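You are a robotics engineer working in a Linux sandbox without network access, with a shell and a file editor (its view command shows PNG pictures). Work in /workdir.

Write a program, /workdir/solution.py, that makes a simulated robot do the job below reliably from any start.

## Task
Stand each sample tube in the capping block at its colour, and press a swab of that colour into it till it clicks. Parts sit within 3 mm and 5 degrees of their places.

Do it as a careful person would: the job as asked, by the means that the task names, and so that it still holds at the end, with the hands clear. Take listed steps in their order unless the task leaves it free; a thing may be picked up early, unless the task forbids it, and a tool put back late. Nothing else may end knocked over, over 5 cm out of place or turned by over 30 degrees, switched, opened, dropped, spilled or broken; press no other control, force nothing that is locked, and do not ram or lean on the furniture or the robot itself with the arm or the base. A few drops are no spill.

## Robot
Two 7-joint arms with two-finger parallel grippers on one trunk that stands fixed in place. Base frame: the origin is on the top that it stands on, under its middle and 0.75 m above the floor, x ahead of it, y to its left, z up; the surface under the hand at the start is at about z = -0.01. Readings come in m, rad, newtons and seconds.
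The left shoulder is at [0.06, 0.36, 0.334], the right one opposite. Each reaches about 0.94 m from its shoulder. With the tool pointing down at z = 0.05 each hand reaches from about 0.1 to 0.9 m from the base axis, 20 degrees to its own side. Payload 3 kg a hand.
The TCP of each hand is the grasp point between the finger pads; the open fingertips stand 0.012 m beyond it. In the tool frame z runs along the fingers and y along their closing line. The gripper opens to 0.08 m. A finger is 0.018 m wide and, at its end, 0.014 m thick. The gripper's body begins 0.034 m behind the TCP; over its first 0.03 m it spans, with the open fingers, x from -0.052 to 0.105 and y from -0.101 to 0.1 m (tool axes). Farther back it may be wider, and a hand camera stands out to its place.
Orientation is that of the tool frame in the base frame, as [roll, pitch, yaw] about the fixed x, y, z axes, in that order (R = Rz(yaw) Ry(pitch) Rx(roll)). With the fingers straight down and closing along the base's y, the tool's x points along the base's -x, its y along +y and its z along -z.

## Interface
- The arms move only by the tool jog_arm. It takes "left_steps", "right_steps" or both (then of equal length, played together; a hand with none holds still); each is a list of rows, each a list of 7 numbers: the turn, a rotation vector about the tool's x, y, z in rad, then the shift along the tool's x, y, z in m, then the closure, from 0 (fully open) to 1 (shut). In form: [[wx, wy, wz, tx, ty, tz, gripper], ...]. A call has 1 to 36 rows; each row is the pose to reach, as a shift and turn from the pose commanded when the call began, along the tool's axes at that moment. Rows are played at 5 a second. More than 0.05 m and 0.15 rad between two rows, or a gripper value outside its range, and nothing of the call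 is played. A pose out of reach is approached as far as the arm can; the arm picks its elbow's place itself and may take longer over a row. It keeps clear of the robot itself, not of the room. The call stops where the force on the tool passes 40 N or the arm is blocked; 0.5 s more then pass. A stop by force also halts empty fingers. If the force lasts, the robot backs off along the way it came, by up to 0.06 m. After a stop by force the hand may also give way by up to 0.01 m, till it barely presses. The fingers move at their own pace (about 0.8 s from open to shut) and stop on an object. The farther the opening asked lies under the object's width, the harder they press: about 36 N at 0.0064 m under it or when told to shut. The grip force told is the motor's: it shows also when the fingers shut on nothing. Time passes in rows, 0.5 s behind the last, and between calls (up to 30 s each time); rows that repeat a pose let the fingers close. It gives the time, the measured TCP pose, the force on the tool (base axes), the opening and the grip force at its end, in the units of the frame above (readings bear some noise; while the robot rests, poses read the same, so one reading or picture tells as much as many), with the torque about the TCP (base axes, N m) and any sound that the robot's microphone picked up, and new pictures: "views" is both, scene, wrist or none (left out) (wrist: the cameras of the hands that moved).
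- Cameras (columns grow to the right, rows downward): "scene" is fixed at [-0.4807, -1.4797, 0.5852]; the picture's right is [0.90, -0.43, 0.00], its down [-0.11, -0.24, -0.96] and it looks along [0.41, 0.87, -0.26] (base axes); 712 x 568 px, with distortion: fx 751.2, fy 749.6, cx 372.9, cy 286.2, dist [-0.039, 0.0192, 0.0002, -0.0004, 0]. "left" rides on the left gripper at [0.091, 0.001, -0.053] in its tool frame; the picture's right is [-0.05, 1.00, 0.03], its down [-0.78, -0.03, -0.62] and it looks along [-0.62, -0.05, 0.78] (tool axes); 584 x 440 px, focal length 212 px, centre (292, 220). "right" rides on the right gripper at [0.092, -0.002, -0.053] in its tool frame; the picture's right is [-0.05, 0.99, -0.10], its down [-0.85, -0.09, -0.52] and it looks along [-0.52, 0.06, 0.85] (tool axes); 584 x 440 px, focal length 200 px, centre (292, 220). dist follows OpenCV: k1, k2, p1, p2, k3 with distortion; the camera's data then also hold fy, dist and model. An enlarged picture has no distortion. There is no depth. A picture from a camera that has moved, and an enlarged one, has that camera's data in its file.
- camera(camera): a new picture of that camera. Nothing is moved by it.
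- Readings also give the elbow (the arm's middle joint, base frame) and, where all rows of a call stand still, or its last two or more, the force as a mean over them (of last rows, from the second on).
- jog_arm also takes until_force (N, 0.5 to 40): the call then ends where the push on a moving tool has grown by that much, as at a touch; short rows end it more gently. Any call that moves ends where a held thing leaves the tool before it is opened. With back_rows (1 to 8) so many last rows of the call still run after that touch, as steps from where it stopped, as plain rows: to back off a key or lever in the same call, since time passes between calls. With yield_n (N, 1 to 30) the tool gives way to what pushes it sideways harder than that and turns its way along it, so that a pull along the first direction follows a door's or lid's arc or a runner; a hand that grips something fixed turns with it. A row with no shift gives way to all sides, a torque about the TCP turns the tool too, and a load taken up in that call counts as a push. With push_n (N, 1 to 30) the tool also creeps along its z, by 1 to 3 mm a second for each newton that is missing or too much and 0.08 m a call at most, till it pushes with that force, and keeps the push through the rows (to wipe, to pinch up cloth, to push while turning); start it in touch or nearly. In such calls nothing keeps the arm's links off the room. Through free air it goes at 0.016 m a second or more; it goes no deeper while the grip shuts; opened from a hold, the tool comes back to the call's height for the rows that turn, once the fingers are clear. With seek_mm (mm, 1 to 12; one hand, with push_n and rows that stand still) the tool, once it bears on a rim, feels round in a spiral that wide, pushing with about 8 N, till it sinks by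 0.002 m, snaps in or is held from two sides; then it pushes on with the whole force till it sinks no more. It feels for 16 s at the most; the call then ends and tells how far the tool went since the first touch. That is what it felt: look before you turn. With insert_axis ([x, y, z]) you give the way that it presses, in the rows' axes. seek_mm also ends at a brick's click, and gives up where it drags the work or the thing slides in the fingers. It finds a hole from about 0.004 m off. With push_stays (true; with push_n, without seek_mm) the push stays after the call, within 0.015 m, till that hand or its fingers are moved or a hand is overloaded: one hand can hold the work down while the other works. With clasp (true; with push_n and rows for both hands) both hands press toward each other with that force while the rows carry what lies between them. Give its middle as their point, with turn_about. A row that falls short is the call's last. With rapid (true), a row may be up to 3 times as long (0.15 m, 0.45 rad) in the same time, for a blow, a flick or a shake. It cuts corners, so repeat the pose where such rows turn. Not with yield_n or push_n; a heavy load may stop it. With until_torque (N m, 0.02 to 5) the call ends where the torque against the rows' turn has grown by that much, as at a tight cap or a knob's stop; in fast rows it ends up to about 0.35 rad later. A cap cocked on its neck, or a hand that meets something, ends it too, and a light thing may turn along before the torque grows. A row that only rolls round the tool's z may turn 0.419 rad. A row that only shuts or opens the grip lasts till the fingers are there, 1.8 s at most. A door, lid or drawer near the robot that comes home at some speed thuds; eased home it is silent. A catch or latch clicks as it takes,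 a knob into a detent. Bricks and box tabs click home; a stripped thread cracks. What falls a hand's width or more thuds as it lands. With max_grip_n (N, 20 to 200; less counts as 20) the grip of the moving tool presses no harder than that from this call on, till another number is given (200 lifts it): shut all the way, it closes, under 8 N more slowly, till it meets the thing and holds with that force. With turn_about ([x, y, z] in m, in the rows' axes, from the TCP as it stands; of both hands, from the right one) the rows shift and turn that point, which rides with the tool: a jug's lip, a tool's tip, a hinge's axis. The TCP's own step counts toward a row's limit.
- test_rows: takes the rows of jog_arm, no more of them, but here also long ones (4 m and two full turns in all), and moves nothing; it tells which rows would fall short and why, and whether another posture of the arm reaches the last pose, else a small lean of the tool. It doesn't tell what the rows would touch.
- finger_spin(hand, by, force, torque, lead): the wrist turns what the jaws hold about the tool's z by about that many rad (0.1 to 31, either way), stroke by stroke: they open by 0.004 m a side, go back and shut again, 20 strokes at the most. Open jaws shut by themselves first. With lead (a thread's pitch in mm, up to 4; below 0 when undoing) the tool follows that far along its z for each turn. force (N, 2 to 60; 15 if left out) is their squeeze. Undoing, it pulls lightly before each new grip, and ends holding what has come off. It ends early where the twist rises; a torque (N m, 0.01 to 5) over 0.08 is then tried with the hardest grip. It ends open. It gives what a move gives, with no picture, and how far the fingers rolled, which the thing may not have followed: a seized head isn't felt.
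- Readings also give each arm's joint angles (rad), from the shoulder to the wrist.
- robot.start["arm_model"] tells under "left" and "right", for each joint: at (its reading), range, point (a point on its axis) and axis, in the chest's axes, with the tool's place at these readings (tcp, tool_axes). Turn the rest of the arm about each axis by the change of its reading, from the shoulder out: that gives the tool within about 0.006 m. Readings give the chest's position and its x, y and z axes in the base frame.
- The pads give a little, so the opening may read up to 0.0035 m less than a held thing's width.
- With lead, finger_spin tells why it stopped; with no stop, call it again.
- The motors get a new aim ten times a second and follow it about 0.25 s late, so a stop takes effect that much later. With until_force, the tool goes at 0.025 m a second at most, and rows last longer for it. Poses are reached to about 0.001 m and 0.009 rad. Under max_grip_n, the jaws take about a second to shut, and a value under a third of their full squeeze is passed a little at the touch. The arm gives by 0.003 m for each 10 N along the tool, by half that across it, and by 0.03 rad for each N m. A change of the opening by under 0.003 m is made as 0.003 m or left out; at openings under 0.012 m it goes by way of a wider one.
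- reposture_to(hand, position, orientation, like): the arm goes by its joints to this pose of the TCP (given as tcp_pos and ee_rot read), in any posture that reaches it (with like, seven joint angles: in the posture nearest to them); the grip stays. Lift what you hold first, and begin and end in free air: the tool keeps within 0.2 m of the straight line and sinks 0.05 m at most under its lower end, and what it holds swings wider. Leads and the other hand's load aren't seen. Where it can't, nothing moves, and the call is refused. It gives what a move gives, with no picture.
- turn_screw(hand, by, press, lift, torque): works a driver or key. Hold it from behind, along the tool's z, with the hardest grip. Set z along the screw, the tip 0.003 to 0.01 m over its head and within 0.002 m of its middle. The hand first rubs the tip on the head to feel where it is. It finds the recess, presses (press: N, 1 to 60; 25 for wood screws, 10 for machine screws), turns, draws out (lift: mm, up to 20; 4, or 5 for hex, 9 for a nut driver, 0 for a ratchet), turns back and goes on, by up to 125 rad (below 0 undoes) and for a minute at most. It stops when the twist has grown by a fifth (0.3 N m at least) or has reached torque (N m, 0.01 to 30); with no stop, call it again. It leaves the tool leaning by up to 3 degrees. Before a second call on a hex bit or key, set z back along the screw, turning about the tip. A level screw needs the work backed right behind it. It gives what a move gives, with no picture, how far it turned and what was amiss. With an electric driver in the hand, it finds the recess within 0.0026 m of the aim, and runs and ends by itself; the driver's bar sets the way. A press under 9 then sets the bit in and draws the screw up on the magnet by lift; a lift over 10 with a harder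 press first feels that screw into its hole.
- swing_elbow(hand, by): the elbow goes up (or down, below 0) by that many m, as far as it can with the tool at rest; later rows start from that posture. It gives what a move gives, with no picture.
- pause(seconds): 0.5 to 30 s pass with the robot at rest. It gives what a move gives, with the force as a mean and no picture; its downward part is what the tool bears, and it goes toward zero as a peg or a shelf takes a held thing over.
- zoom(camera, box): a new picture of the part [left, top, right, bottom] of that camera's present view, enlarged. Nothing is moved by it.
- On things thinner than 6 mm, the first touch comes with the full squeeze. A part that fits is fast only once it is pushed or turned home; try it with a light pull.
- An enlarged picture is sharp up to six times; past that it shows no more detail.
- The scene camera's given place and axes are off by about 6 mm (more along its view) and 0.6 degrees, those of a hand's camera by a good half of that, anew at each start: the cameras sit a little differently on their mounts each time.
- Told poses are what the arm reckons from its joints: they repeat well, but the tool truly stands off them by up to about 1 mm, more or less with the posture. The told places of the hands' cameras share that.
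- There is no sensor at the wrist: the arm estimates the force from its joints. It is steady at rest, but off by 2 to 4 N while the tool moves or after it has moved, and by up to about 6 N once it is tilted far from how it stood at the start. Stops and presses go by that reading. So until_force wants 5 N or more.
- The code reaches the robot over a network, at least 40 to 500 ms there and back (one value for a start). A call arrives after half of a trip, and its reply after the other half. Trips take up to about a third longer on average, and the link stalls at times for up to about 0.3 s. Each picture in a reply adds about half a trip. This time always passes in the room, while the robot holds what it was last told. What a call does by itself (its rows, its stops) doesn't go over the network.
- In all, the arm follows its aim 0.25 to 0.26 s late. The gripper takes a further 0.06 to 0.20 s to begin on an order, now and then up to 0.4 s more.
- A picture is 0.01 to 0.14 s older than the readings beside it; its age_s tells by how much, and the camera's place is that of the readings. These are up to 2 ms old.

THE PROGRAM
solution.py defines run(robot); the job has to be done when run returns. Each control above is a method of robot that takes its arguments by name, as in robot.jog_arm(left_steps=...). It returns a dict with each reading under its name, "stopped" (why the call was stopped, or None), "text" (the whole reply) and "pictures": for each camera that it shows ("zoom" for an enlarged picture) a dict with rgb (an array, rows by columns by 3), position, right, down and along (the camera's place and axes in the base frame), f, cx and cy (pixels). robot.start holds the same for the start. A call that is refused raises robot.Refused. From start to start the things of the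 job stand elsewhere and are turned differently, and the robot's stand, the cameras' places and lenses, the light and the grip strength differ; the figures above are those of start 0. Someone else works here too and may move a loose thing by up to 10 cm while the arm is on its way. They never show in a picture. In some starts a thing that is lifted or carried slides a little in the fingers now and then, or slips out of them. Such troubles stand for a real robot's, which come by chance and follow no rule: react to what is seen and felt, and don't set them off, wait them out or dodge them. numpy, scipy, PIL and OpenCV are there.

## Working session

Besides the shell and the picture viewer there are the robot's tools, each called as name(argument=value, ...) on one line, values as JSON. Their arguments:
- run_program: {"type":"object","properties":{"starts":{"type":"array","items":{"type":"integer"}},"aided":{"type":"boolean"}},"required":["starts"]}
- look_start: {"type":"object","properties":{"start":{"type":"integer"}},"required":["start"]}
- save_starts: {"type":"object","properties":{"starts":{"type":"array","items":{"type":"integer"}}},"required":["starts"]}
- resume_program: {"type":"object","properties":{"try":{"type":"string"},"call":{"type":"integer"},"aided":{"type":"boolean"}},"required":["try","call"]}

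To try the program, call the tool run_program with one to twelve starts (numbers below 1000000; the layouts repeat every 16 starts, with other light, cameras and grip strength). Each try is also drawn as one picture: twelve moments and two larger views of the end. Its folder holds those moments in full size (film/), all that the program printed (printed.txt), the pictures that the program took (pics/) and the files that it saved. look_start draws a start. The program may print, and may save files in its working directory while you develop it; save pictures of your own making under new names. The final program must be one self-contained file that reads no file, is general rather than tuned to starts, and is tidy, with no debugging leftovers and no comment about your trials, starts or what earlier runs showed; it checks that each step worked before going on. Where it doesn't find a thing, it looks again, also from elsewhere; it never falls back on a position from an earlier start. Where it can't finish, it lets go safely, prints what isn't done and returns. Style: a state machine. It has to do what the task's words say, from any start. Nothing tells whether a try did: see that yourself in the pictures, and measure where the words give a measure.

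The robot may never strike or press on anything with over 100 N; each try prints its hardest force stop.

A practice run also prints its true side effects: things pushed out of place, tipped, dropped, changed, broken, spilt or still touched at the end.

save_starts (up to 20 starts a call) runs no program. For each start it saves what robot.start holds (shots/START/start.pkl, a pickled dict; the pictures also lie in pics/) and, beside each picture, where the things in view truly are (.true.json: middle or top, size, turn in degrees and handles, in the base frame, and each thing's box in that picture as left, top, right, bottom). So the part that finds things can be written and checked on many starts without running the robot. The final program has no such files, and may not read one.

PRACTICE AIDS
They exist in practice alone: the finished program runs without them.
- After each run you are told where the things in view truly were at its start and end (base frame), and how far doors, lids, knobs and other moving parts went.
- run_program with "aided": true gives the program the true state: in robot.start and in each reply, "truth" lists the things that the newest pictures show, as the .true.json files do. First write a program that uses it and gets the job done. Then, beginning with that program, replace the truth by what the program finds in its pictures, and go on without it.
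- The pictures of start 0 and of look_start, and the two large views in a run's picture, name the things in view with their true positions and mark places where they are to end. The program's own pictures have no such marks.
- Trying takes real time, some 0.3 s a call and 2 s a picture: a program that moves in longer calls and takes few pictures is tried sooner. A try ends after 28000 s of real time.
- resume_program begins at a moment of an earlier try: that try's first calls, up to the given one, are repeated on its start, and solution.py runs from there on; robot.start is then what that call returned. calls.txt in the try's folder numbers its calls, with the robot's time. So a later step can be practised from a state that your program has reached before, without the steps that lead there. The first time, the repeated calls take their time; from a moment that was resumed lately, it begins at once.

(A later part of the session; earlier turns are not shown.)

```bash
cd /workdir && ls && wc -l src/* && cat build.sh && cat src/10_geometry.py src/20_vision.py
```

```text
__pycache__
build.sh
dev
pics
runs
sheet.py
shots
solution.py
src
start0
  196 src/10_geometry.py
  610 src/20_vision.py
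  233 src/30_arm.py
  314 src/40_planner.py
  558 src/50_job.py
 1911 total
#!/bin/bash
# ./build.sh dev | final
cd /workdir
if [ "$1" = final ]; then cat src/*.py | grep -v '#DEV$' > solution.py
else cat src/10_geometry.py dev/devlog.py src/[2-9]*.py > solution.py; cp solution.py dev/sol.py; fi
python3 -m py_compile solution.py && wc -l solution.py
"""Stand each sample tube in the capping block at its colour and click a swab into it.

The job is a state machine (see Job). It finds the block, calibrates both hand cameras on
it, surveys the table, and then moves one part at a time: first the tubes, then the swabs.
Every step is checked by sight, force or sound before the next one begins.
Lengths are in metres, angles in radians and forces in newtons.
"""

import contextlib
import enum
import itertools
import re
from collections import Counter
from dataclasses import dataclass, field, replace
from typing import NamedTuple

import cv2
import numpy as np
from scipy import ndimage
from scipy.optimize import least_squares
from scipy.spatial.transform import Rotation

# ----------------------------------------------------------------------------------------
# The things of the job
# ----------------------------------------------------------------------------------------

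COLOURS = ("red", "green", "blue")  # a colour is the index of its channel in a picture
UP = np.array([0.0, 0.0, 1.0])

HOLE_COUNT = 6
HOLE_PITCH = 0.040
BLOCK_HEIGHT = 0.036
PATCH_SIZE = (0.026, 0.016)  # the colour patch beside a hole: along and across the block
PATCH_OFFSET = 0.026

PART_RADIUS = 0.009
LABEL_SPAN = (0.008, 0.0633)  # depths under a tube's mouth
CAP_LENGTH = 0.025           # depths under a swab's top
PLUG_END = 0.033
STICK_END = 0.094
PLUG_RADIUS = 0.0064
PLUG_BEVEL = 0.0015


class Kind(NamedTuple):
    name: str
    length: float
    painted: tuple        # the depths between which it is coloured
    grip_depths: tuple    # of the TCP under its top, the firmest first
    spare_depths: tuple   # where it can also be gripped when it lies
    racked_top: float     # heights over the table
    seated_top: float
    holder_height: float
    engagement: float     # how deep its widest stretch goes into its seat


TUBE = Kind("tube", 0.100, LABEL_SPAN, (0.021, 0.013), (0.05, 0.082), 0.106, 0.106, 0.028, 0.030)
SWAB = Kind("swab", 0.110, (0.0, CAP_LENGTH), (0.012,), (), 0.127, 0.131, 0.102, 0.008)


def unit(vectors):
    return vectors / np.maximum(np.linalg.norm(vectors, axis=-1, keepdims=True), 1e-12)


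def wrap(angle):
    return (angle + np.pi) % (2 * np.pi) - np.pi


def bearing(vector):
    return np.arctan2(vector[1], vector[0])


def level(angle):
    """The level unit vector with this bearing."""
    return np.array([np.cos(angle), np.sin(angle), 0.0])


def at_height(point, z):
    return np.array([point[0], point[1], z])


def flat_distance(a, b):
    return np.linalg.norm((a - b)[..., :2], axis=-1)


def angle_between(a, b):
    return np.arccos(np.clip(a @ b, -1.0, 1.0))


def ramp(value, zero, one):
    return np.clip((value - zero) / (one - zero), 0.0, 1.0)


def softened(residuals):
    """Residuals for a least-squares fit in which the large ones count for little."""
    return np.sign(residuals) * np.sqrt(np.log1p(np.square(residuals)))


@dataclass(eq=False)
class Part:
    """A tube or a swab: the middle of its upper end, and its axis from the foot to there."""

    kind: Kind
    colour: int
    top: np.ndarray
    axis: np.ndarray = field(default_factory=UP.copy)

    def at(self, depth):
        return self.top - depth * self.axis

    @property
    def foot(self):
        return self.at(self.kind.length)

    @property
    def tilt(self):
        return angle_between(self.axis, UP)

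    @property
    def fallen(self):
        return self.tilt > 0.35

    @property
    def upright(self):
        return self.tilt < 0.05

    def __str__(self):
        return f"{COLOURS[self.colour]} {self.kind.name}"


class Block(NamedTuple):
    """The capping block: the middle of its row of holes, and the bearing of that row."""

    centre: np.ndarray
    yaw: float
    colours: tuple

    @property
    def along(self):
        return level(self.yaw)

    @property
    def across(self):
        """From the patches to the holes."""
        return level(self.yaw + np.pi / 2)

    @property
    def table(self):
        return self.centre[2] - BLOCK_HEIGHT

    def hole(self, slot):
        return self.centre + (slot - (HOLE_COUNT - 1) / 2) * HOLE_PITCH * self.along

    def patch(self, slot):
        return self.hole(slot) - PATCH_OFFSET * self.across

    def slot_at(self, place):
        return next((slot for slot in range(HOLE_COUNT) if flat_distance(place, self.hole(slot)) < 0.015), None)

    def nudged(self, change):
        return Block(self.centre + change[:3], self.yaw + change[3], self.colours)


class Pose(NamedTuple):
    """A place of the TCP; the columns of axes are the tool's x, y and z."""

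    position: np.ndarray
    axes: np.ndarray

    @classmethod
    def downward(cls, position, heading, lean=0.0):
        """The camera looks toward the heading, and a positive lean swings the tips that way."""
        turn = Rotation.from_euler("ZY", [heading, -lean]).as_matrix()
        return cls(np.array(position, float), turn * [-1.0, 1.0, -1.0])

    @property
    def heading(self):
        return wrap(bearing(self.axes[:, 1]) - np.pi / 2)

    @property
    def lean(self):
        return np.arctan2(self.axes[:, 2] @ level(self.heading), -self.axes[2, 2])

    def shifted(self, shift):
        return Pose(self.position + shift, self.axes)

    def at_height(self, z):
        return Pose(at_height(self.position, z), self.axes)

    def to_base(self, part):
        return replace(part, top=self.position + self.axes @ part.top, axis=self.axes @ part.axis)

    def to_tool(self, part):
        return replace(part, top=(part.top - self.position) @ self.axes, axis=part.axis @ self.axes)


# ----------------------------------------------------------------------------------------
# Cameras and pictures
# ----------------------------------------------------------------------------------------

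def purity(rgb):
    """How purely red, green and blue each pixel is, whatever its brightness."""
    r, g, b = np.moveaxis(rgb, -1, 0)
    excess = np.stack([r - np.maximum(g, b) - abs(g - b) / 2,
                       g - np.maximum(r, b) - abs(r - b) / 2,
                       b - np.maximum(r, g)], axis=-1)
    return np.maximum(excess, 0) / (np.maximum(rgb, 0) + 10)


def tint_of(rgb, blur):
    """Each pixel's colour without its brightness."""
    levels = np.log(cv2.GaussianBlur(rgb, (0, 0), blur) + 8)
    return levels - levels.mean(axis=2, keepdims=True)


def sample(image, pixels, outside=0.0):
    """The image's values at a 2-D array of pixel positions."""
    pixels = pixels.astype(np.float32)
    return cv2.remap(image, pixels[..., 0], pixels[..., 1], cv2.INTER_LINEAR,
                     borderMode=cv2.BORDER_CONSTANT, borderValue=(outside,) * 3)


class View:
    """A picture with its geometry, corrected by what is known of its camera's mounting."""

    def __init__(self, picture, camera):
        self.camera = camera
        self.rgb = picture["rgb"].astype(np.float32)
        self.size = np.array(self.rgb.shape[1::-1])
        self.focal = picture["f"]
        self.middle = np.array([picture["cx"], picture["cy"]])
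        self.told_eye = np.array(picture["position"], float)
        self.told_axes = np.array([picture["right"], picture["down"], picture["along"]], float)
        pure = purity(cv2.GaussianBlur(self.rgb, (0, 0), 0.7))
        self.paint = ramp(pure, np.float32([0.22, 0.16, 0.13]), np.float32([0.42, 0.30, 0.28]))

    @property
    def eye(self):
        return self.told_eye + self.camera.shift @ self.told_axes

    @property
    def station(self):
        """The same for all views taken from one place."""
        return tuple(self.told_eye.round(2))

    def project(self, points):
        local = (points - self.eye) @ (self.camera.turn @ self.told_axes).T
        return self.middle + self.focal * local[..., :2] / np.maximum(local[..., 2:], 1e-3)

    def on_level(self, pixels, z):
        """Where the rays of these pixels meet the height z."""
        local = np.c_[(pixels - self.middle) / self.focal, np.ones(len(pixels))]
        rays = local @ (self.camera.turn @ self.told_axes)
        return self.eye + rays * (z - self.eye[2]) / np.minimum(rays[:, 2:], -1e-3)

    def shows(self, pixels):
        return np.all((pixels >= 0) & (pixels <= self.size - 1), axis=-1)

    def scale(self, point):
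        """Pixels to the metre at this point."""
        return self.focal / max((point - self.eye) @ self.told_axes[2], 1e-3)

    def paint_at(self, points, outside=0.0):
        return sample(self.paint, self.project(points), outside)


class Camera:
    """The scene camera, or the camera of a hand whose pose is given by mount()."""

    MAX_ZOOM = 5.0

    def __init__(self, robot, name, mount=lambda: Pose(np.zeros(3), np.eye(3))):
        self.robot = robot
        self.name = name
        self.mount = mount
        self.correct(np.zeros(6))
        self.first_pose = mount()
        self.first_view = View(robot.start["pictures"][name], self)

    def correct(self, error):
        self.turn = Rotation.from_rotvec(error[:3]).as_matrix()
        self.shift = np.array(error[3:])

    def take(self, low=-np.inf, high=np.inf):
        """A picture of the box between two pixels; by default of the whole field."""
        size = self.first_view.size
        low, high = np.clip(low, 0, size), np.clip(high, 0, size)
        half = size / 2 * max(np.max((high - low) / size), 1 / self.MAX_ZOOM)
        middle = np.clip((low + high) / 2, half, size - half)
        box = [int(round(edge)) for edge in (*(middle - half), *(middle + half))]
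        return View(self.robot.zoom(camera=self.name, box=box)["pictures"]["zoom"], self)

    def look_at(self, points, margin):
        """A picture that is just large enough for these points and a margin round them."""
        around = np.array(points)[:, None] + margin * np.r_[np.eye(3), -np.eye(3)]
        pose = self.mount()
        local = (around.reshape(-1, 3) - pose.position) @ pose.axes
        pixels = self.first_view.project(self.first_pose.position + local @ self.first_pose.axes.T)
        return self.take(pixels.min(axis=0), pixels.max(axis=0))


# ----------------------------------------------------------------------------------------
# Fitting the outlines of coloured shapes
# ----------------------------------------------------------------------------------------

def border(points, tangent, outward, colour):
    """Rows of an outline: a point, the outline's direction there, the way out, the colour."""
    zeros = np.zeros_like(points)
    return np.c_[points, zeros + tangent, zeros + outward, zeros[:, 0] + colour]


def block_outline(block):
    steps = np.linspace(-0.35, 0.35, 4)[:, None]
    long_side, short_side = PATCH_SIZE[0] * block.along, PATCH_SIZE[1] * block.across
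    return np.vstack([
        border(block.patch(slot) + sign * out / 2 + steps * side, unit(side), sign * unit(out), colour)
        for slot, colour in enumerate(block.colours)
        for out, side in ((long_side, short_side), (short_side, long_side))
        for sign in (1, -1)])


def part_outline(part, eye, bare_plug, gripped=False):
    """The outline of a tube's label, or of a swab's cap with or without its plug, as seen from the eye."""
    offset = eye - part.top
    aside = offset - part.axis * (offset @ part.axis)
    front = unit(aside)
    side = np.cross(part.axis, front)

    def arc(depth, radius, outward, gap=0.0):
        angles = np.linspace(-1.1, 1.1, 15)
        angles = angles[abs(angles) >= gap, None]
        spokes = np.cos(angles) * front + np.sin(angles) * side
        tangents = np.cos(angles) * side - np.sin(angles) * front
        return border(part.at(depth) + radius * spokes, tangents, outward * part.axis, part.colour)

    def flanks(depths, radius=PART_RADIUS):
        graze = min(radius / np.linalg.norm(aside), 1.0)
        normals = [graze * front + sign * np.sqrt(1 - graze ** 2) * side for sign in (1, -1)]
        return [border(part.at(depths[:, None]) + radius * normal, part.axis, normal, part.colour)
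                for normal in normals]

    if part.kind is TUBE:
        # Only the label's two ends are coloured all round; between them it has a white field.
        upper, lower = LABEL_SPAN
        band = np.linspace(0.001, 0.003, 3)
        return np.vstack([arc(upper, PART_RADIUS, 1), arc(lower, PART_RADIUS, -1),
                          *flanks(np.r_[upper + band, lower - band])])
    lower_end = [arc(CAP_LENGTH, PART_RADIUS, -1)]
    if bare_plug:
        face = PLUG_RADIUS - PLUG_BEVEL
        lowest = max([(PLUG_END - PLUG_BEVEL, PLUG_RADIUS), (PLUG_END, face), (PLUG_END, -face)],
                     key=lambda rim: np.dot(rim, (np.linalg.norm(aside), offset @ part.axis + PLUG_END)))
        lower_end = [arc(CAP_LENGTH, PART_RADIUS, -1, gap=0.9), arc(*lowest, -1)]
    if gripped:
        # So near the camera the cap's top may glare, and its sides mirror the pads.
        return np.vstack([*lower_end, *flanks(CAP_LENGTH - np.array([0.0005, 0.0015]))])
    bevel = 0.0005
    crown = arc(bevel, np.copysign(PART_RADIUS - bevel, -(offset @ part.axis)), 1)
    return np.vstack([crown, *lower_end, *flanks(np.linspace(0.003, CAP_LENGTH - 0.002, 10))])


def trace(view, outline, reach):
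    """Seeks the colour's edge within reach (pixels) of each outline point.

    Gives the edges' pixels, the normals along which they were sought, and which were found.
    """
    points = outline[:, :3]
    pixels = view.project(points)
    normals = unit(view.project(points + 1e-4 * outline[:, 3:6]) - pixels)[:, ::-1] * [1, -1]
    outward = view.project(points + 1e-4 * outline[:, 6:9]) - pixels
    normals *= np.sign(np.sum(outward * normals, axis=1, keepdims=True))

    offsets = np.arange(-reach - 4, reach + 4.01, 0.5)
    spots = pixels[:, None] + offsets[:, None] * normals[:, None]
    profiles = sample(view.rgb, spots)
    rows = np.arange(len(points))
    slope = np.linalg.norm(ndimage.gaussian_filter1d(profiles, 1.5, axis=1, order=1), axis=2)
    pure = purity(ndimage.gaussian_filter1d(profiles, 1.5, axis=1))[rows, :, outline[:, 9].astype(int)]
    drop = np.roll(pure, 5, axis=1) - np.roll(pure, -5, axis=1)
    peaks = (slope >= np.roll(slope, 1, axis=1)) & (slope > np.roll(slope, -1, axis=1))
    strength = slope * np.minimum(drop, 0.3) * (peaks & (drop > 0.1) & (abs(offsets) <= reach))

    best = strength.argmax(axis=1)
    found = (strength[rows, best] > 0) & view.shows(spots).all(axis=1)
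    before, peak, after = (slope[rows, best + step] for step in (-1, 0, 1))
< truncated lines 410-550 >
...* front + np.sin(angle) * side
        return view.paint_at(tops - depth * UP + radius * spoke, outside)

    def end(depth, inward):
        return np.mean([paint(depth + inward, angle) - paint(depth - inward, angle, outside=1.0)
                        for angle in (-0.9, 0.0, 0.9)], axis=0)

    def flanks(depth):
        return np.min([paint(depth, angle, 0.007) - paint(depth, angle, 0.012, 1.0) / 2
                       for angle in (-1.3, 1.3)], axis=0)

    if kind is TUBE:
        upper, lower = LABEL_SPAN
        body = np.max([paint((upper + lower) / 2, angle) for angle in (-1.1, 0.0, 1.1)], axis=0)
        return (2 * end(upper, 0.002) + end(lower, -0.002) + body / 2 + flanks(upper + 0.003) / 2) / 4
    crown = np.mean([paint(0.0, angle, 0.006) - paint(0.0, angle, 0.012, 1.0)
                     for angle in (2.2, np.pi, -2.2)], axis=0)
    return (crown + end(CAP_LENGTH, -0.003) + flanks(0.012)) / 3 * paint(0.0, 0.0, 0.0)


def clearest(views, part):
    """The three views that show the part best."""
    showing = [view for view in views if view.shows(view.project(part.top))]
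    return sorted(showing, key=lambda view: -part_contrast(view, part, 0.002))[:3]


def confirm(views, guess, height=0.0005, tip=0.001):
    """Fits a guessed part in the views that show it; gives it with its support, 0 to 1."""
    showing = clearest(views, guess)
    if len(showing) < 2:
        return guess, 0.0
    part, _ = fit_part(showing, guess, (0.003, 0.003, height), tip)
    shares = sorted(fit_part([view], part, (0.001, 0.001, 0.0002), 0.002, reach=0.002)[1][0] for view in showing)
    return part, np.mean(shares[-2:])


def find_upright(views, kind, z):
    """The parts of this kind that stand upright with their tops at the height z."""
    step = 0.0015
    grid = level_grid(*WORK_AREA, step, z)
    scores = {}
    for view in views:
        coarse = view.paint_at(grid[::4, ::4] - 0.012 * UP).max(axis=2) > 0.5
        for window in ndimage.find_objects(ndimage.label(ndimage.binary_dilation(coarse, iterations=4))[0]):
            window = tuple(slice(4 * span.start, 4 * span.stop) for span in window)
            score = cv2.dilate(upright_score(view, kind, grid[window]), np.ones((3, 3), np.uint8))
            best = scores.setdefault(view.station, np.zeros(grid.shape, np.float32))
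            best[window] = np.maximum(best[window], score)
    if len(scores) < 2:
        return []
    votes = cv2.blur(np.sum(np.square(list(scores.values())), axis=0), (3, 3))
    strongest = votes.max(axis=2)
    peaks = np.argwhere((strongest == ndimage.maximum_filter(strongest, 15)) & (strongest > 0.5))
    parts = []
    for i, j in sorted(peaks, key=lambda peak: -strongest[tuple(peak)])[:3 * HOLE_COUNT]:
        guess = Part(kind, int(votes[i, j].argmax()), grid[i, j])
        if all(flat_distance(guess.top, other.top) > 2 * PART_RADIUS for other in parts):
            part, support = confirm(views, guess)
            log("cand", guess, guess.top, round(float(strongest[i, j]), 2), part.top, round(support, 2))  #DEV
            if support > (LEAST_SUPPORT if kind is TUBE else CLEAR_SUPPORT):
                parts.append(part)
    return parts


def unexplained(view, colour, block, known):
    """The blobs of this colour, filled in, that belong neither to the block nor to a known part."""
    mask = (view.paint[..., colour] > 0.4).astype(np.uint8)
    shapes = [(block.patch(slot) - 0.006 * block.along, block.patch(slot) + 0.006 * block.along)
              for slot in range(HOLE_COUNT) if block.colours[slot] == colour]
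    shapes += [tuple(map(part.at, part.kind.painted)) for part in known if part.colour == colour]
    for ends in shapes:
        pixels = view.project(np.array(ends))
        if view.shows(pixels).any():
            cv2.line(mask, *pixels.round().astype(int).tolist(), 0, int(0.025 * view.scale(ends[0])) + 1)
    for contour in cv2.findContours(mask, cv2.RETR_EXTERNAL, cv2.CHAIN_APPROX_SIMPLE)[0]:
        cv2.fillConvexPoly(mask, cv2.convexHull(contour), 1)
    return cv2.GaussianBlur(mask.astype(np.float32), (0, 0), view.focal / 250)


def summed_over_stations(views, values):
    best = {}
    for view, value in zip(views, values):
        best[view.station] = np.maximum(best.get(view.station, 0.0), value)
    return np.sum(np.square(list(best.values())), axis=0)


def cylinder_score(view, mask, middles, axes, length):
    """How well a coloured cylinder with each of these middles and axes fills a blob of the mask."""
    sights = unit(view.eye - middles)
    sides = unit(np.cross(axes, sights))
    lengthwise = np.cross(sights, sides)
    bulge = PART_RADIUS * abs(np.sum(axes * sights, axis=1, keepdims=True))

    def rim(gap):
        flanks = [middles + along * length * axes + sign * (PART_RADIUS + gap) * sides
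                  for along in (-0.4, 0.0, 0.4) for sign in (1, -1)]
        ends = [middles + sign * (length / 2 * axes + (bulge + gap) * lengthwise) for sign in (1, -1)]
        return sample(mask, view.project(np.array(flanks + 2 * ends))).mean(axis=0)

    return rim(-0.003) - rim(0.003)


def tail_contrast(view, part):
    """How much the part's uncoloured end stands out from what lies beside it."""
    depths = np.linspace(part.kind.painted[1] + 0.016, part.kind.length - 0.004, 12)[:, None]
    side = unit(np.cross(part.axis, view.eye - part.top))
    offsets = np.linspace(-0.014, 0.014, 29)[:, None, None]
    levels = np.log(sample(view.rgb, view.project(part.at(depths) + offsets * side)) + 8)
    contrast = np.min([np.linalg.norm(levels[6:-6] - levels[edge], axis=2) for edge in (0, -1)], axis=0)
    return np.median(contrast.max(axis=0))


def right_way_round(views, part, table):
    """The part, or the one that has the same coloured stretch but points the other way."""
    ways = [part, replace(part, top=part.at(sum(part.kind.painted)), axis=-part.axis)]
    # It leans head down only where that end lies on the table.
    aloft = min(way.top[2] for way in ways) > table + 0.03
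    if abs(part.axis[2]) > (0.25 if aloft else 0.85):
        return max(ways, key=lambda way: way.axis[2])
    showing = clearest(views, part)
    return max(ways, key=lambda way: sum(tail_contrast(view, way) for view in showing))


def fill_blobs(views, masks, middle, length, freedom):
    """The middle and axis of the cylinder near this middle that best fills the masks' blobs.

    The axis has only those components (x, y, z) for which freedom is 1.
    """
    random, axis = np.random.default_rng(0), np.zeros(3)
    for spread in (1.0, 0.6, 0.3, 0.15, 0.08):
        middles = middle + random.normal(0, 0.01 * spread, (4000, 3))
        axes = unit((axis + random.normal(0, 0.7 * spread, (4000, 3))) * freedom)
        best = summed_over_stations(views, [cylinder_score(view, mask, middles, axes, length)
                                            for view, mask in zip(views, masks)]).argmax()
        middle, axis = middles[best], axes[best]
    return middle, axis


def find_stray(views, kind, colour, block, known):
    """A part of this kind and colour that stands, lies or leans anywhere, and its support."""
    masks = [unexplained(view, colour, block, known) for view in views]
    grids = np.array([level_grid(*WORK_AREA, 0.005, block.table + z) for z in np.arange(PART_RADIUS, 0.14, 0.007)])
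    votes = ndimage.uniform_filter(np.array([
        summed_over_stations(views, [sample(mask, view.project(grid)) for view, mask in zip(views, masks)])
        for grid in grids]), 3)
    found = [(None, 0.0)]
    for _ in range(4):
        peak = grids[np.unravel_index(votes.argmax(), votes.shape)]
        log("  peak", peak, round(float(votes.max()), 2))  #DEV
        votes[np.linalg.norm(grids - peak, axis=-1) < 0.035] = 0
        # Standing and lying are likelier than leaning, and likeliest is standing in a holder.
        for freedom, weight in (((0, 0, 1), 1.0), ((1, 1, 0), 1.0), ((1, 1, 1), 0.9)):
            middle, axis = fill_blobs(views, masks, peak, kind.painted[1] - kind.painted[0], freedom)
            part = Part(kind, colour, middle + np.mean(kind.painted) * axis, axis)
            for _ in range(3):
                part = right_way_round(views, part, block.table)
                part, support = confirm(views, part, 0.003, (0.1, 0.1, 0.005 + 0.1 * freedom[2]))
                if support < 0.15:
                    break
            log("  stray", freedom, part, part.top, part.axis, round(support, 2))  #DEV
            if min(part.top[2], part.foot[2] + 0.015) > block.table:
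                found.append((part, weight * support))
            racked = at_height(part.at(np.mean(kind.painted)), block.table + kind.racked_top)
            if not part.fallen and abs(part.top[2] - racked[2]) < 0.007:
                part, support = confirm(views, Part(kind, colour, racked))
                log("  racked", part.top, round(support, 2))  #DEV
                found.append((part, 1.1 * support))
        if max(support for _, support in found) > CLEAR_SUPPORT:
            break
    return max(found, key=lambda fit: fit[1])


def relocate(view, part):
    """A part that rests within a few millimetres of where it was, or None."""
    offsets = itertools.product(np.linspace(-0.006, 0.006, 7), repeat=2)
    guess = max((replace(part, top=part.top + (x, y, 0)) for x, y in offsets),
                key=lambda shifted: part_contrast(view, shifted, 0.0015))
    tip = 0.03 if not part.upright else 0.01 if part.kind is TUBE else 0.002
    fits = [fit_part([view], start, (0.003, 0.003, 0.0003), tip) for start in (part, guess)]
    seen, (share,) = max(fits, key=lambda fit: fit[1])
    log("  upright", round(share, 2))  #DEV
    return seen if share > LEAST_SUPPORT else None


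def locate_block(view, block):
    """The block as this one view shows it, which takes out the arm's own small errors."""
    change, _ = fit_outline([view], lambda change, _: block_outline(block.nudged(change)),
                            (0.001, 0.001, 0.0001, 0.0005), 0.003)
    return block.nudged(change)


def stick_end(view, swab, depth):
    """The pixel at which a swab's stick, followed from this depth on, meets its cotton; None if unclear."""
    root, start, expected = view.project(swab.at(np.array([[CAP_LENGTH / 2], [depth], [STICK_END]])))
    line = start + np.linspace(0, 3, 330)[:, None] * (expected - start)
    pixels = line + np.linspace(-0.04, 0.04, 17)[:, None, None] * (line - root)[:, ::-1] * [1, -1]
    tints = sample(tint_of(view.rgb, 0.8), pixels)
    wood = np.median(tints[6:11, :28], axis=(0, 1))
    likeness = 1 - 2 * ramp(np.linalg.norm(tints - wood, axis=2) - 0.12 * np.linalg.norm(wood), 0.03, 0.08)
    runs = ndimage.uniform_filter1d(np.cumsum(likeness, axis=1), 3, axis=0)
    # The stick ends at the first marked drop; other sticks may lie in line beyond it.
    runs[np.logical_or.accumulate(runs < np.maximum.accumulate(runs, axis=1) - 6, axis=1)] = 0
    slant, end = np.unravel_index(runs.argmax(), runs.shape)
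    log("  stick", round(runs[slant, end] / (end + 1), 2), slant, end)  #DEV
    inside = 0 < slant < len(pixels) - 1 and end + 8 < len(line) and view.shows(pixels[slant, end + 8])
    return pixels[slant, end] if inside and runs[slant, end] > max(0.5 * end, 30) else None


def regripped(held, change):
    """The held part (tool frame) slid along itself, shifted in x and y, and turned about x and y."""
    turn = Rotation.from_rotvec([change[3], change[4], 0]).as_matrix()
    return replace(held, top=turn @ held.at(change[0]) + (change[1], change[2], 0), axis=turn @ held.axis)


def locate_held(view, pose, held, touching=False):
    """How a part sits between the pads (tool frame), given how it sat before; None if unseen.

    The plug of a swab that is touching something may be bare or hidden.
    """
    def fit(bare_plug, slides=(0,), shifts=(0,), turns=(0,)):
        def outline(part):
            return part_outline(pose.to_base(part), view.eye, bare_plug, gripped=True)

        guess = max((regripped(held, change) for change in itertools.product(slides, shifts, [0], [0], turns)),
                    key=lambda part: outline_contrast(view, outline(part), 0.0015))
        spread = (0.002, 0.0005, 0.0005, 0.004, 0.01) if held.kind is TUBE else (0.002, 0.0002, 0.0005, 0.002, 0.002)
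        change, (share,) = fit_outline([view], lambda change, _: outline(regripped(guess, change)), spread, 0.002)
        log("  fit", bare_plug, round(share, 2), (regripped(guess, change).top - held.top) * 1e3)  #DEV
        return regripped(guess, change), share

    slides = np.arange(-0.016, 0.03, 0.001)
    plugs = (False, True) if touching and held.kind is SWAB else (True,)
    seen, share = max((fit(bare, tried) for bare in plugs for tried in ([0], slides)),
                      key=lambda found: found[1] - 0.2 * ramp(np.linalg.norm(found[0].top - held.top), 0.002, 0.005))
    log("  held share", round(share, 2))  #DEV
    if share < 0.5:
        seen, share = fit(True, slides, [-0.004, 0, 0.004], np.arange(-0.4, 0.41, 0.08))
        log("  held share", round(share, 2))  #DEV
    return seen if share >= 0.5 else None


def aim_of_swab(view, pose, held):
    """The held swab (tool frame) turned so that its stick ends where the view shows it.

    Gives the swab as it is where its cap hides the stick, and None where the stick is unclear.
    """
    def pixels(change, depths=(PLUG_END, STICK_END)):
        return view.project(pose.to_base(regripped(held, (change[0], 0, 0, 0, change[1]))).at(np.c_[list(depths)]))

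    swab = pose.to_base(held)
    offset = view.eye - swab.top
    height, distance = offset @ swab.axis, np.linalg.norm(np.cross(swab.axis, offset))
    hidden = (PLUG_END + height) * distance / max(distance - PLUG_RADIUS, 1e-3) - height
    if hidden > STICK_END - 0.03:
        return held
    end = stick_end(view, swab, max(hidden, PLUG_END) + 0.003)
    if end is None:
        return None
    plug, near, far = pixels((0, 0), (PLUG_END, STICK_END, STICK_END + 0.005))

    def misfit(change):
        return np.r_[((pixels(change) - [plug, end]) / [[1], [np.linalg.norm(far - near)]]).ravel(),
                     softened(change[1] / 0.05)]

    slide, turn = least_squares(misfit, np.zeros(2), x_scale=(0.001, 0.01)).x
    return regripped(held, (slide, 0, 0, 0, turn))


def bare_table(view, block):
    """Which pixels have the colour that the table has round the block."""
    tint = tint_of(view.rgb, 1.2)
    around = level_grid(block.centre - 0.15, block.centre + 0.15, 0.01, block.table)
    pixels = view.project(around)
    samples = sample(tint, pixels)[view.shows(pixels)]
    if len(samples) < 50:
        return np.zeros(tint.shape[:2], np.float32)
    strength = np.linalg.norm(samples, axis=1)
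    reference = np.median(samples[strength >= np.percentile(strength, 40)], axis=0)
    return (np.linalg.norm(tint - reference, axis=2) < 0.55 * np.linalg.norm(reference)).astype(np.float32)
```

```bash
cd /workdir && sed -n 205,360p src/20_vision.py
```

```text
        return np.sum((view.project(outline_of(change, view)[:, :3]) - pixels) * normals, axis=1)[found]

    def misfit(change, traced):
        scaled = np.concatenate([gaps(change, view, edges) / width for view, edges, width in traced])
        return np.r_[softened(scaled), change / spread]

    scales = [view.scale(outline_of(change, view)[:, :3].mean(axis=0)) for view in views]
    for fraction in (1.0, 0.5, 0.2, 0.0):
        traced = []
        for view, scale in zip(views, scales):
            pixels = np.clip(max(fraction * reach, 0.0007) * scale, 2.5, 40)
            traced.append((view, trace(view, outline_of(change, view), pixels), pixels / 5))
        change = least_squares(misfit, change, x_scale=spread, args=(traced,), max_nfev=12).x
    return change, [np.sum(abs(gaps(change, view, edges)) < max(1.2, 0.0005 * scale)) / len(edges[2])
                    for (view, edges, _), scale in zip(traced, scales)]


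def fit_part(views, part, shift, tip, reach=0.003):
    """The part as the views show it, and how well each view agrees.

    It is expected to have shifted by about shift (x, y, z) and tipped by about tip.
    """
    def nudged(change):
        axis = unit(part.axis + change[3:] - part.axis * (change[3:] @ part.axis))
        return replace(part, top=part.top + change[:3], axis=axis)

    change, shares = fit_outline(views, lambda change, view: part_outline(nudged(change), view.eye, part.fallen),
                                 [*shift, *np.broadcast_to(tip, 3)], reach)
    return nudged(change), shares


def outline_contrast(view, outline, gap):
    """How much more of its colour lies just inside the outline than just outside it."""
    step = gap * outline[:, 6:9]
    inside, outside = view.paint_at(np.array([outline[:, :3] - step, outline[:, :3] + step]))
    return np.mean((inside - outside)[np.arange(len(outline)), outline[:, 9].astype(int)])


def part_contrast(view, part, gap):
    return outline_contrast(view, part_outline(part, view.eye, part.fallen), gap)


# ----------------------------------------------------------------------------------------
# Finding things
# ----------------------------------------------------------------------------------------

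WORK_AREA = np.array([[-0.05, -0.75], [0.80, 0.75]])
LEAST_SUPPORT = 0.4  # shares of a part's outline that lie on edges in the views
CLEAR_SUPPORT = 0.65


def in_work_area(points):
    return np.all((points[..., :2] > WORK_AREA[0]) & (points[..., :2] < WORK_AREA[1]), axis=-1)


def level_grid(low, high, step, z):
    xs, ys = np.arange(low[0], high[0], step), np.arange(low[1], high[1], step)
    return np.stack([*np.meshgrid(xs, ys, indexing="ij"), np.full((len(xs), len(ys)), z)], axis=-1)


def find_patches(view, z):
    """Places and colours of the blobs that could be patches of the block at the height z."""
    places, colours = [], []
    for colour in range(len(COLOURS)):
        mask = (view.paint[..., colour] > 0.5).astype(np.uint8)
        _, _, stats, middles = cv2.connectedComponentsWithStats(mask)
        for pixel_count, middle in zip(stats[1:, cv2.CC_STAT_AREA], middles[1:]):
            if pixel_count < 8:
                continue
            place, right, below = view.on_level(middle + np.array([[0, 0], [1, 0], [0, 1]]), z)
            area = pixel_count * abs(np.cross(right - place, below - place)[2])
            if in_work_area(place) and 0.45 < area / np.prod(PATCH_SIZE) < 1.6:
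                places.append(place)
                colours.append(colour)
    return np.array(places), np.array(colours)


def find_block(view, z):
    """The block, where the view shows its whole row of patches at about the height z."""
    places, colours = find_patches(view, z)
    best_error, block = 0.004, None
    for first, last in itertools.permutations(places, 2):
        row = last - first
        across = np.cross(UP, unit(row))
        # The patches lie on the side of the holes that faces the worker.
        if across[0] < 0 or abs(np.linalg.norm(row) / (HOLE_COUNT - 1) / HOLE_PITCH - 1) > 0.12:
            continue
        distances = flat_distance(np.linspace(first, last, HOLE_COUNT)[:, None], places)
        error = distances.min(axis=1).max()
        if error < best_error:
            best_error = error
            block = Block((first + last) / 2 + PATCH_OFFSET * across, bearing(row),
                          tuple(int(colour) for colour in colours[distances.argmin(axis=1)]))
    return block


def calibrate_on_block(camera, views, block):
    """Corrects the camera's mounting so that all views agree on the block, and gives that."""
    def outline_of(change, _):
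        camera.correct(change[4:])
        return block_outline(block.nudged(change))

    change, shares = fit_outline(views, outline_of, [0.02] * 3 + [0.1] + [0.003] * 3 + [0.003] * 3, 0.010)
    camera.correct(change[4:])
    return block.nudged(change), shares


def colour_clusters(view, table):
    """Boxes (pixels) round the largest groups of coloured things in the work area."""
    rows, columns = np.nonzero(view.paint.max(axis=2) > 0.8)
    near = in_work_area(view.on_level(np.c_[columns, rows], table + 0.06))
    mask = np.zeros(view.rgb.shape[:2], np.uint8)
    mask[rows[near], columns[near]] = 1
    count, groups, stats, _ = cv2.connectedComponentsWithStats(cv2.dilate(mask, np.ones((25, 25), np.uint8)))
    weights = np.bincount(groups[mask > 0], minlength=count)
    return [(stats[group, :2], stats[group, :2] + stats[group, 2:4])
            for group in np.argsort(-weights)[:6] if weights[group] >= 12]


def upright_score(view, kind, tops):
    """For a grid of places: how much each colour looks like an upright part with its top there."""
    front = unit((view.eye - tops) * [1, 1, 0])
    side = np.cross(UP, front)

    def paint(depth, angle, radius=PART_RADIUS, outside=0.0):
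        spoke = np.cos(angle) * front + np.sin(angle) * side
        return view.paint_at(tops - depth * UP + radius * spoke, outside)

    def end(depth, inward):
        return np.mean([paint(depth + inward, angle) - paint(depth - inward, angle, outside=1.0)
                        for angle in (-0.9, 0.0, 0.9)], axis=0)

    def flanks(depth):
        return np.min([paint(depth, angle, 0.007) - paint(depth, angle, 0.012, 1.0) / 2
                       for angle in (-1.3, 1.3)], axis=0)

    if kind is TUBE:
        upper, lower = LABEL_SPAN
        body = np.max([paint((upper + lower) / 2, angle) for angle in (-1.1, 0.0, 1.1)], axis=0)
        return (2 * end(upper, 0.002) + end(lower, -0.002) + body / 2 + flanks(upper + 0.003) / 2) / 4
    crown = np.mean([paint(0.0, angle, 0.006) - paint(0.0, angle, 0.012, 1.0)
                     for angle in (2.2, np.pi, -2.2)], axis=0)
    return (crown + end(CAP_LENGTH, -0.003) + flanks(0.012)) / 3 * paint(0.0, 0.0, 0.0)


def clearest(views, part):
    """The three views that show the part best."""
    showing = [view for view in views if view.shows(view.project(part.top))]
    return sorted(showing, key=lambda view: -part_contrast(view, part, 0.002))[:3]


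def confirm(views, guess, height=0.0005, tip=0.001):
    """Fits a guessed part in the views that show it; gives it with its support, 0 to 1."""
    showing = clearest(views, guess)
    if len(showing) < 2:
        return guess, 0.0
```

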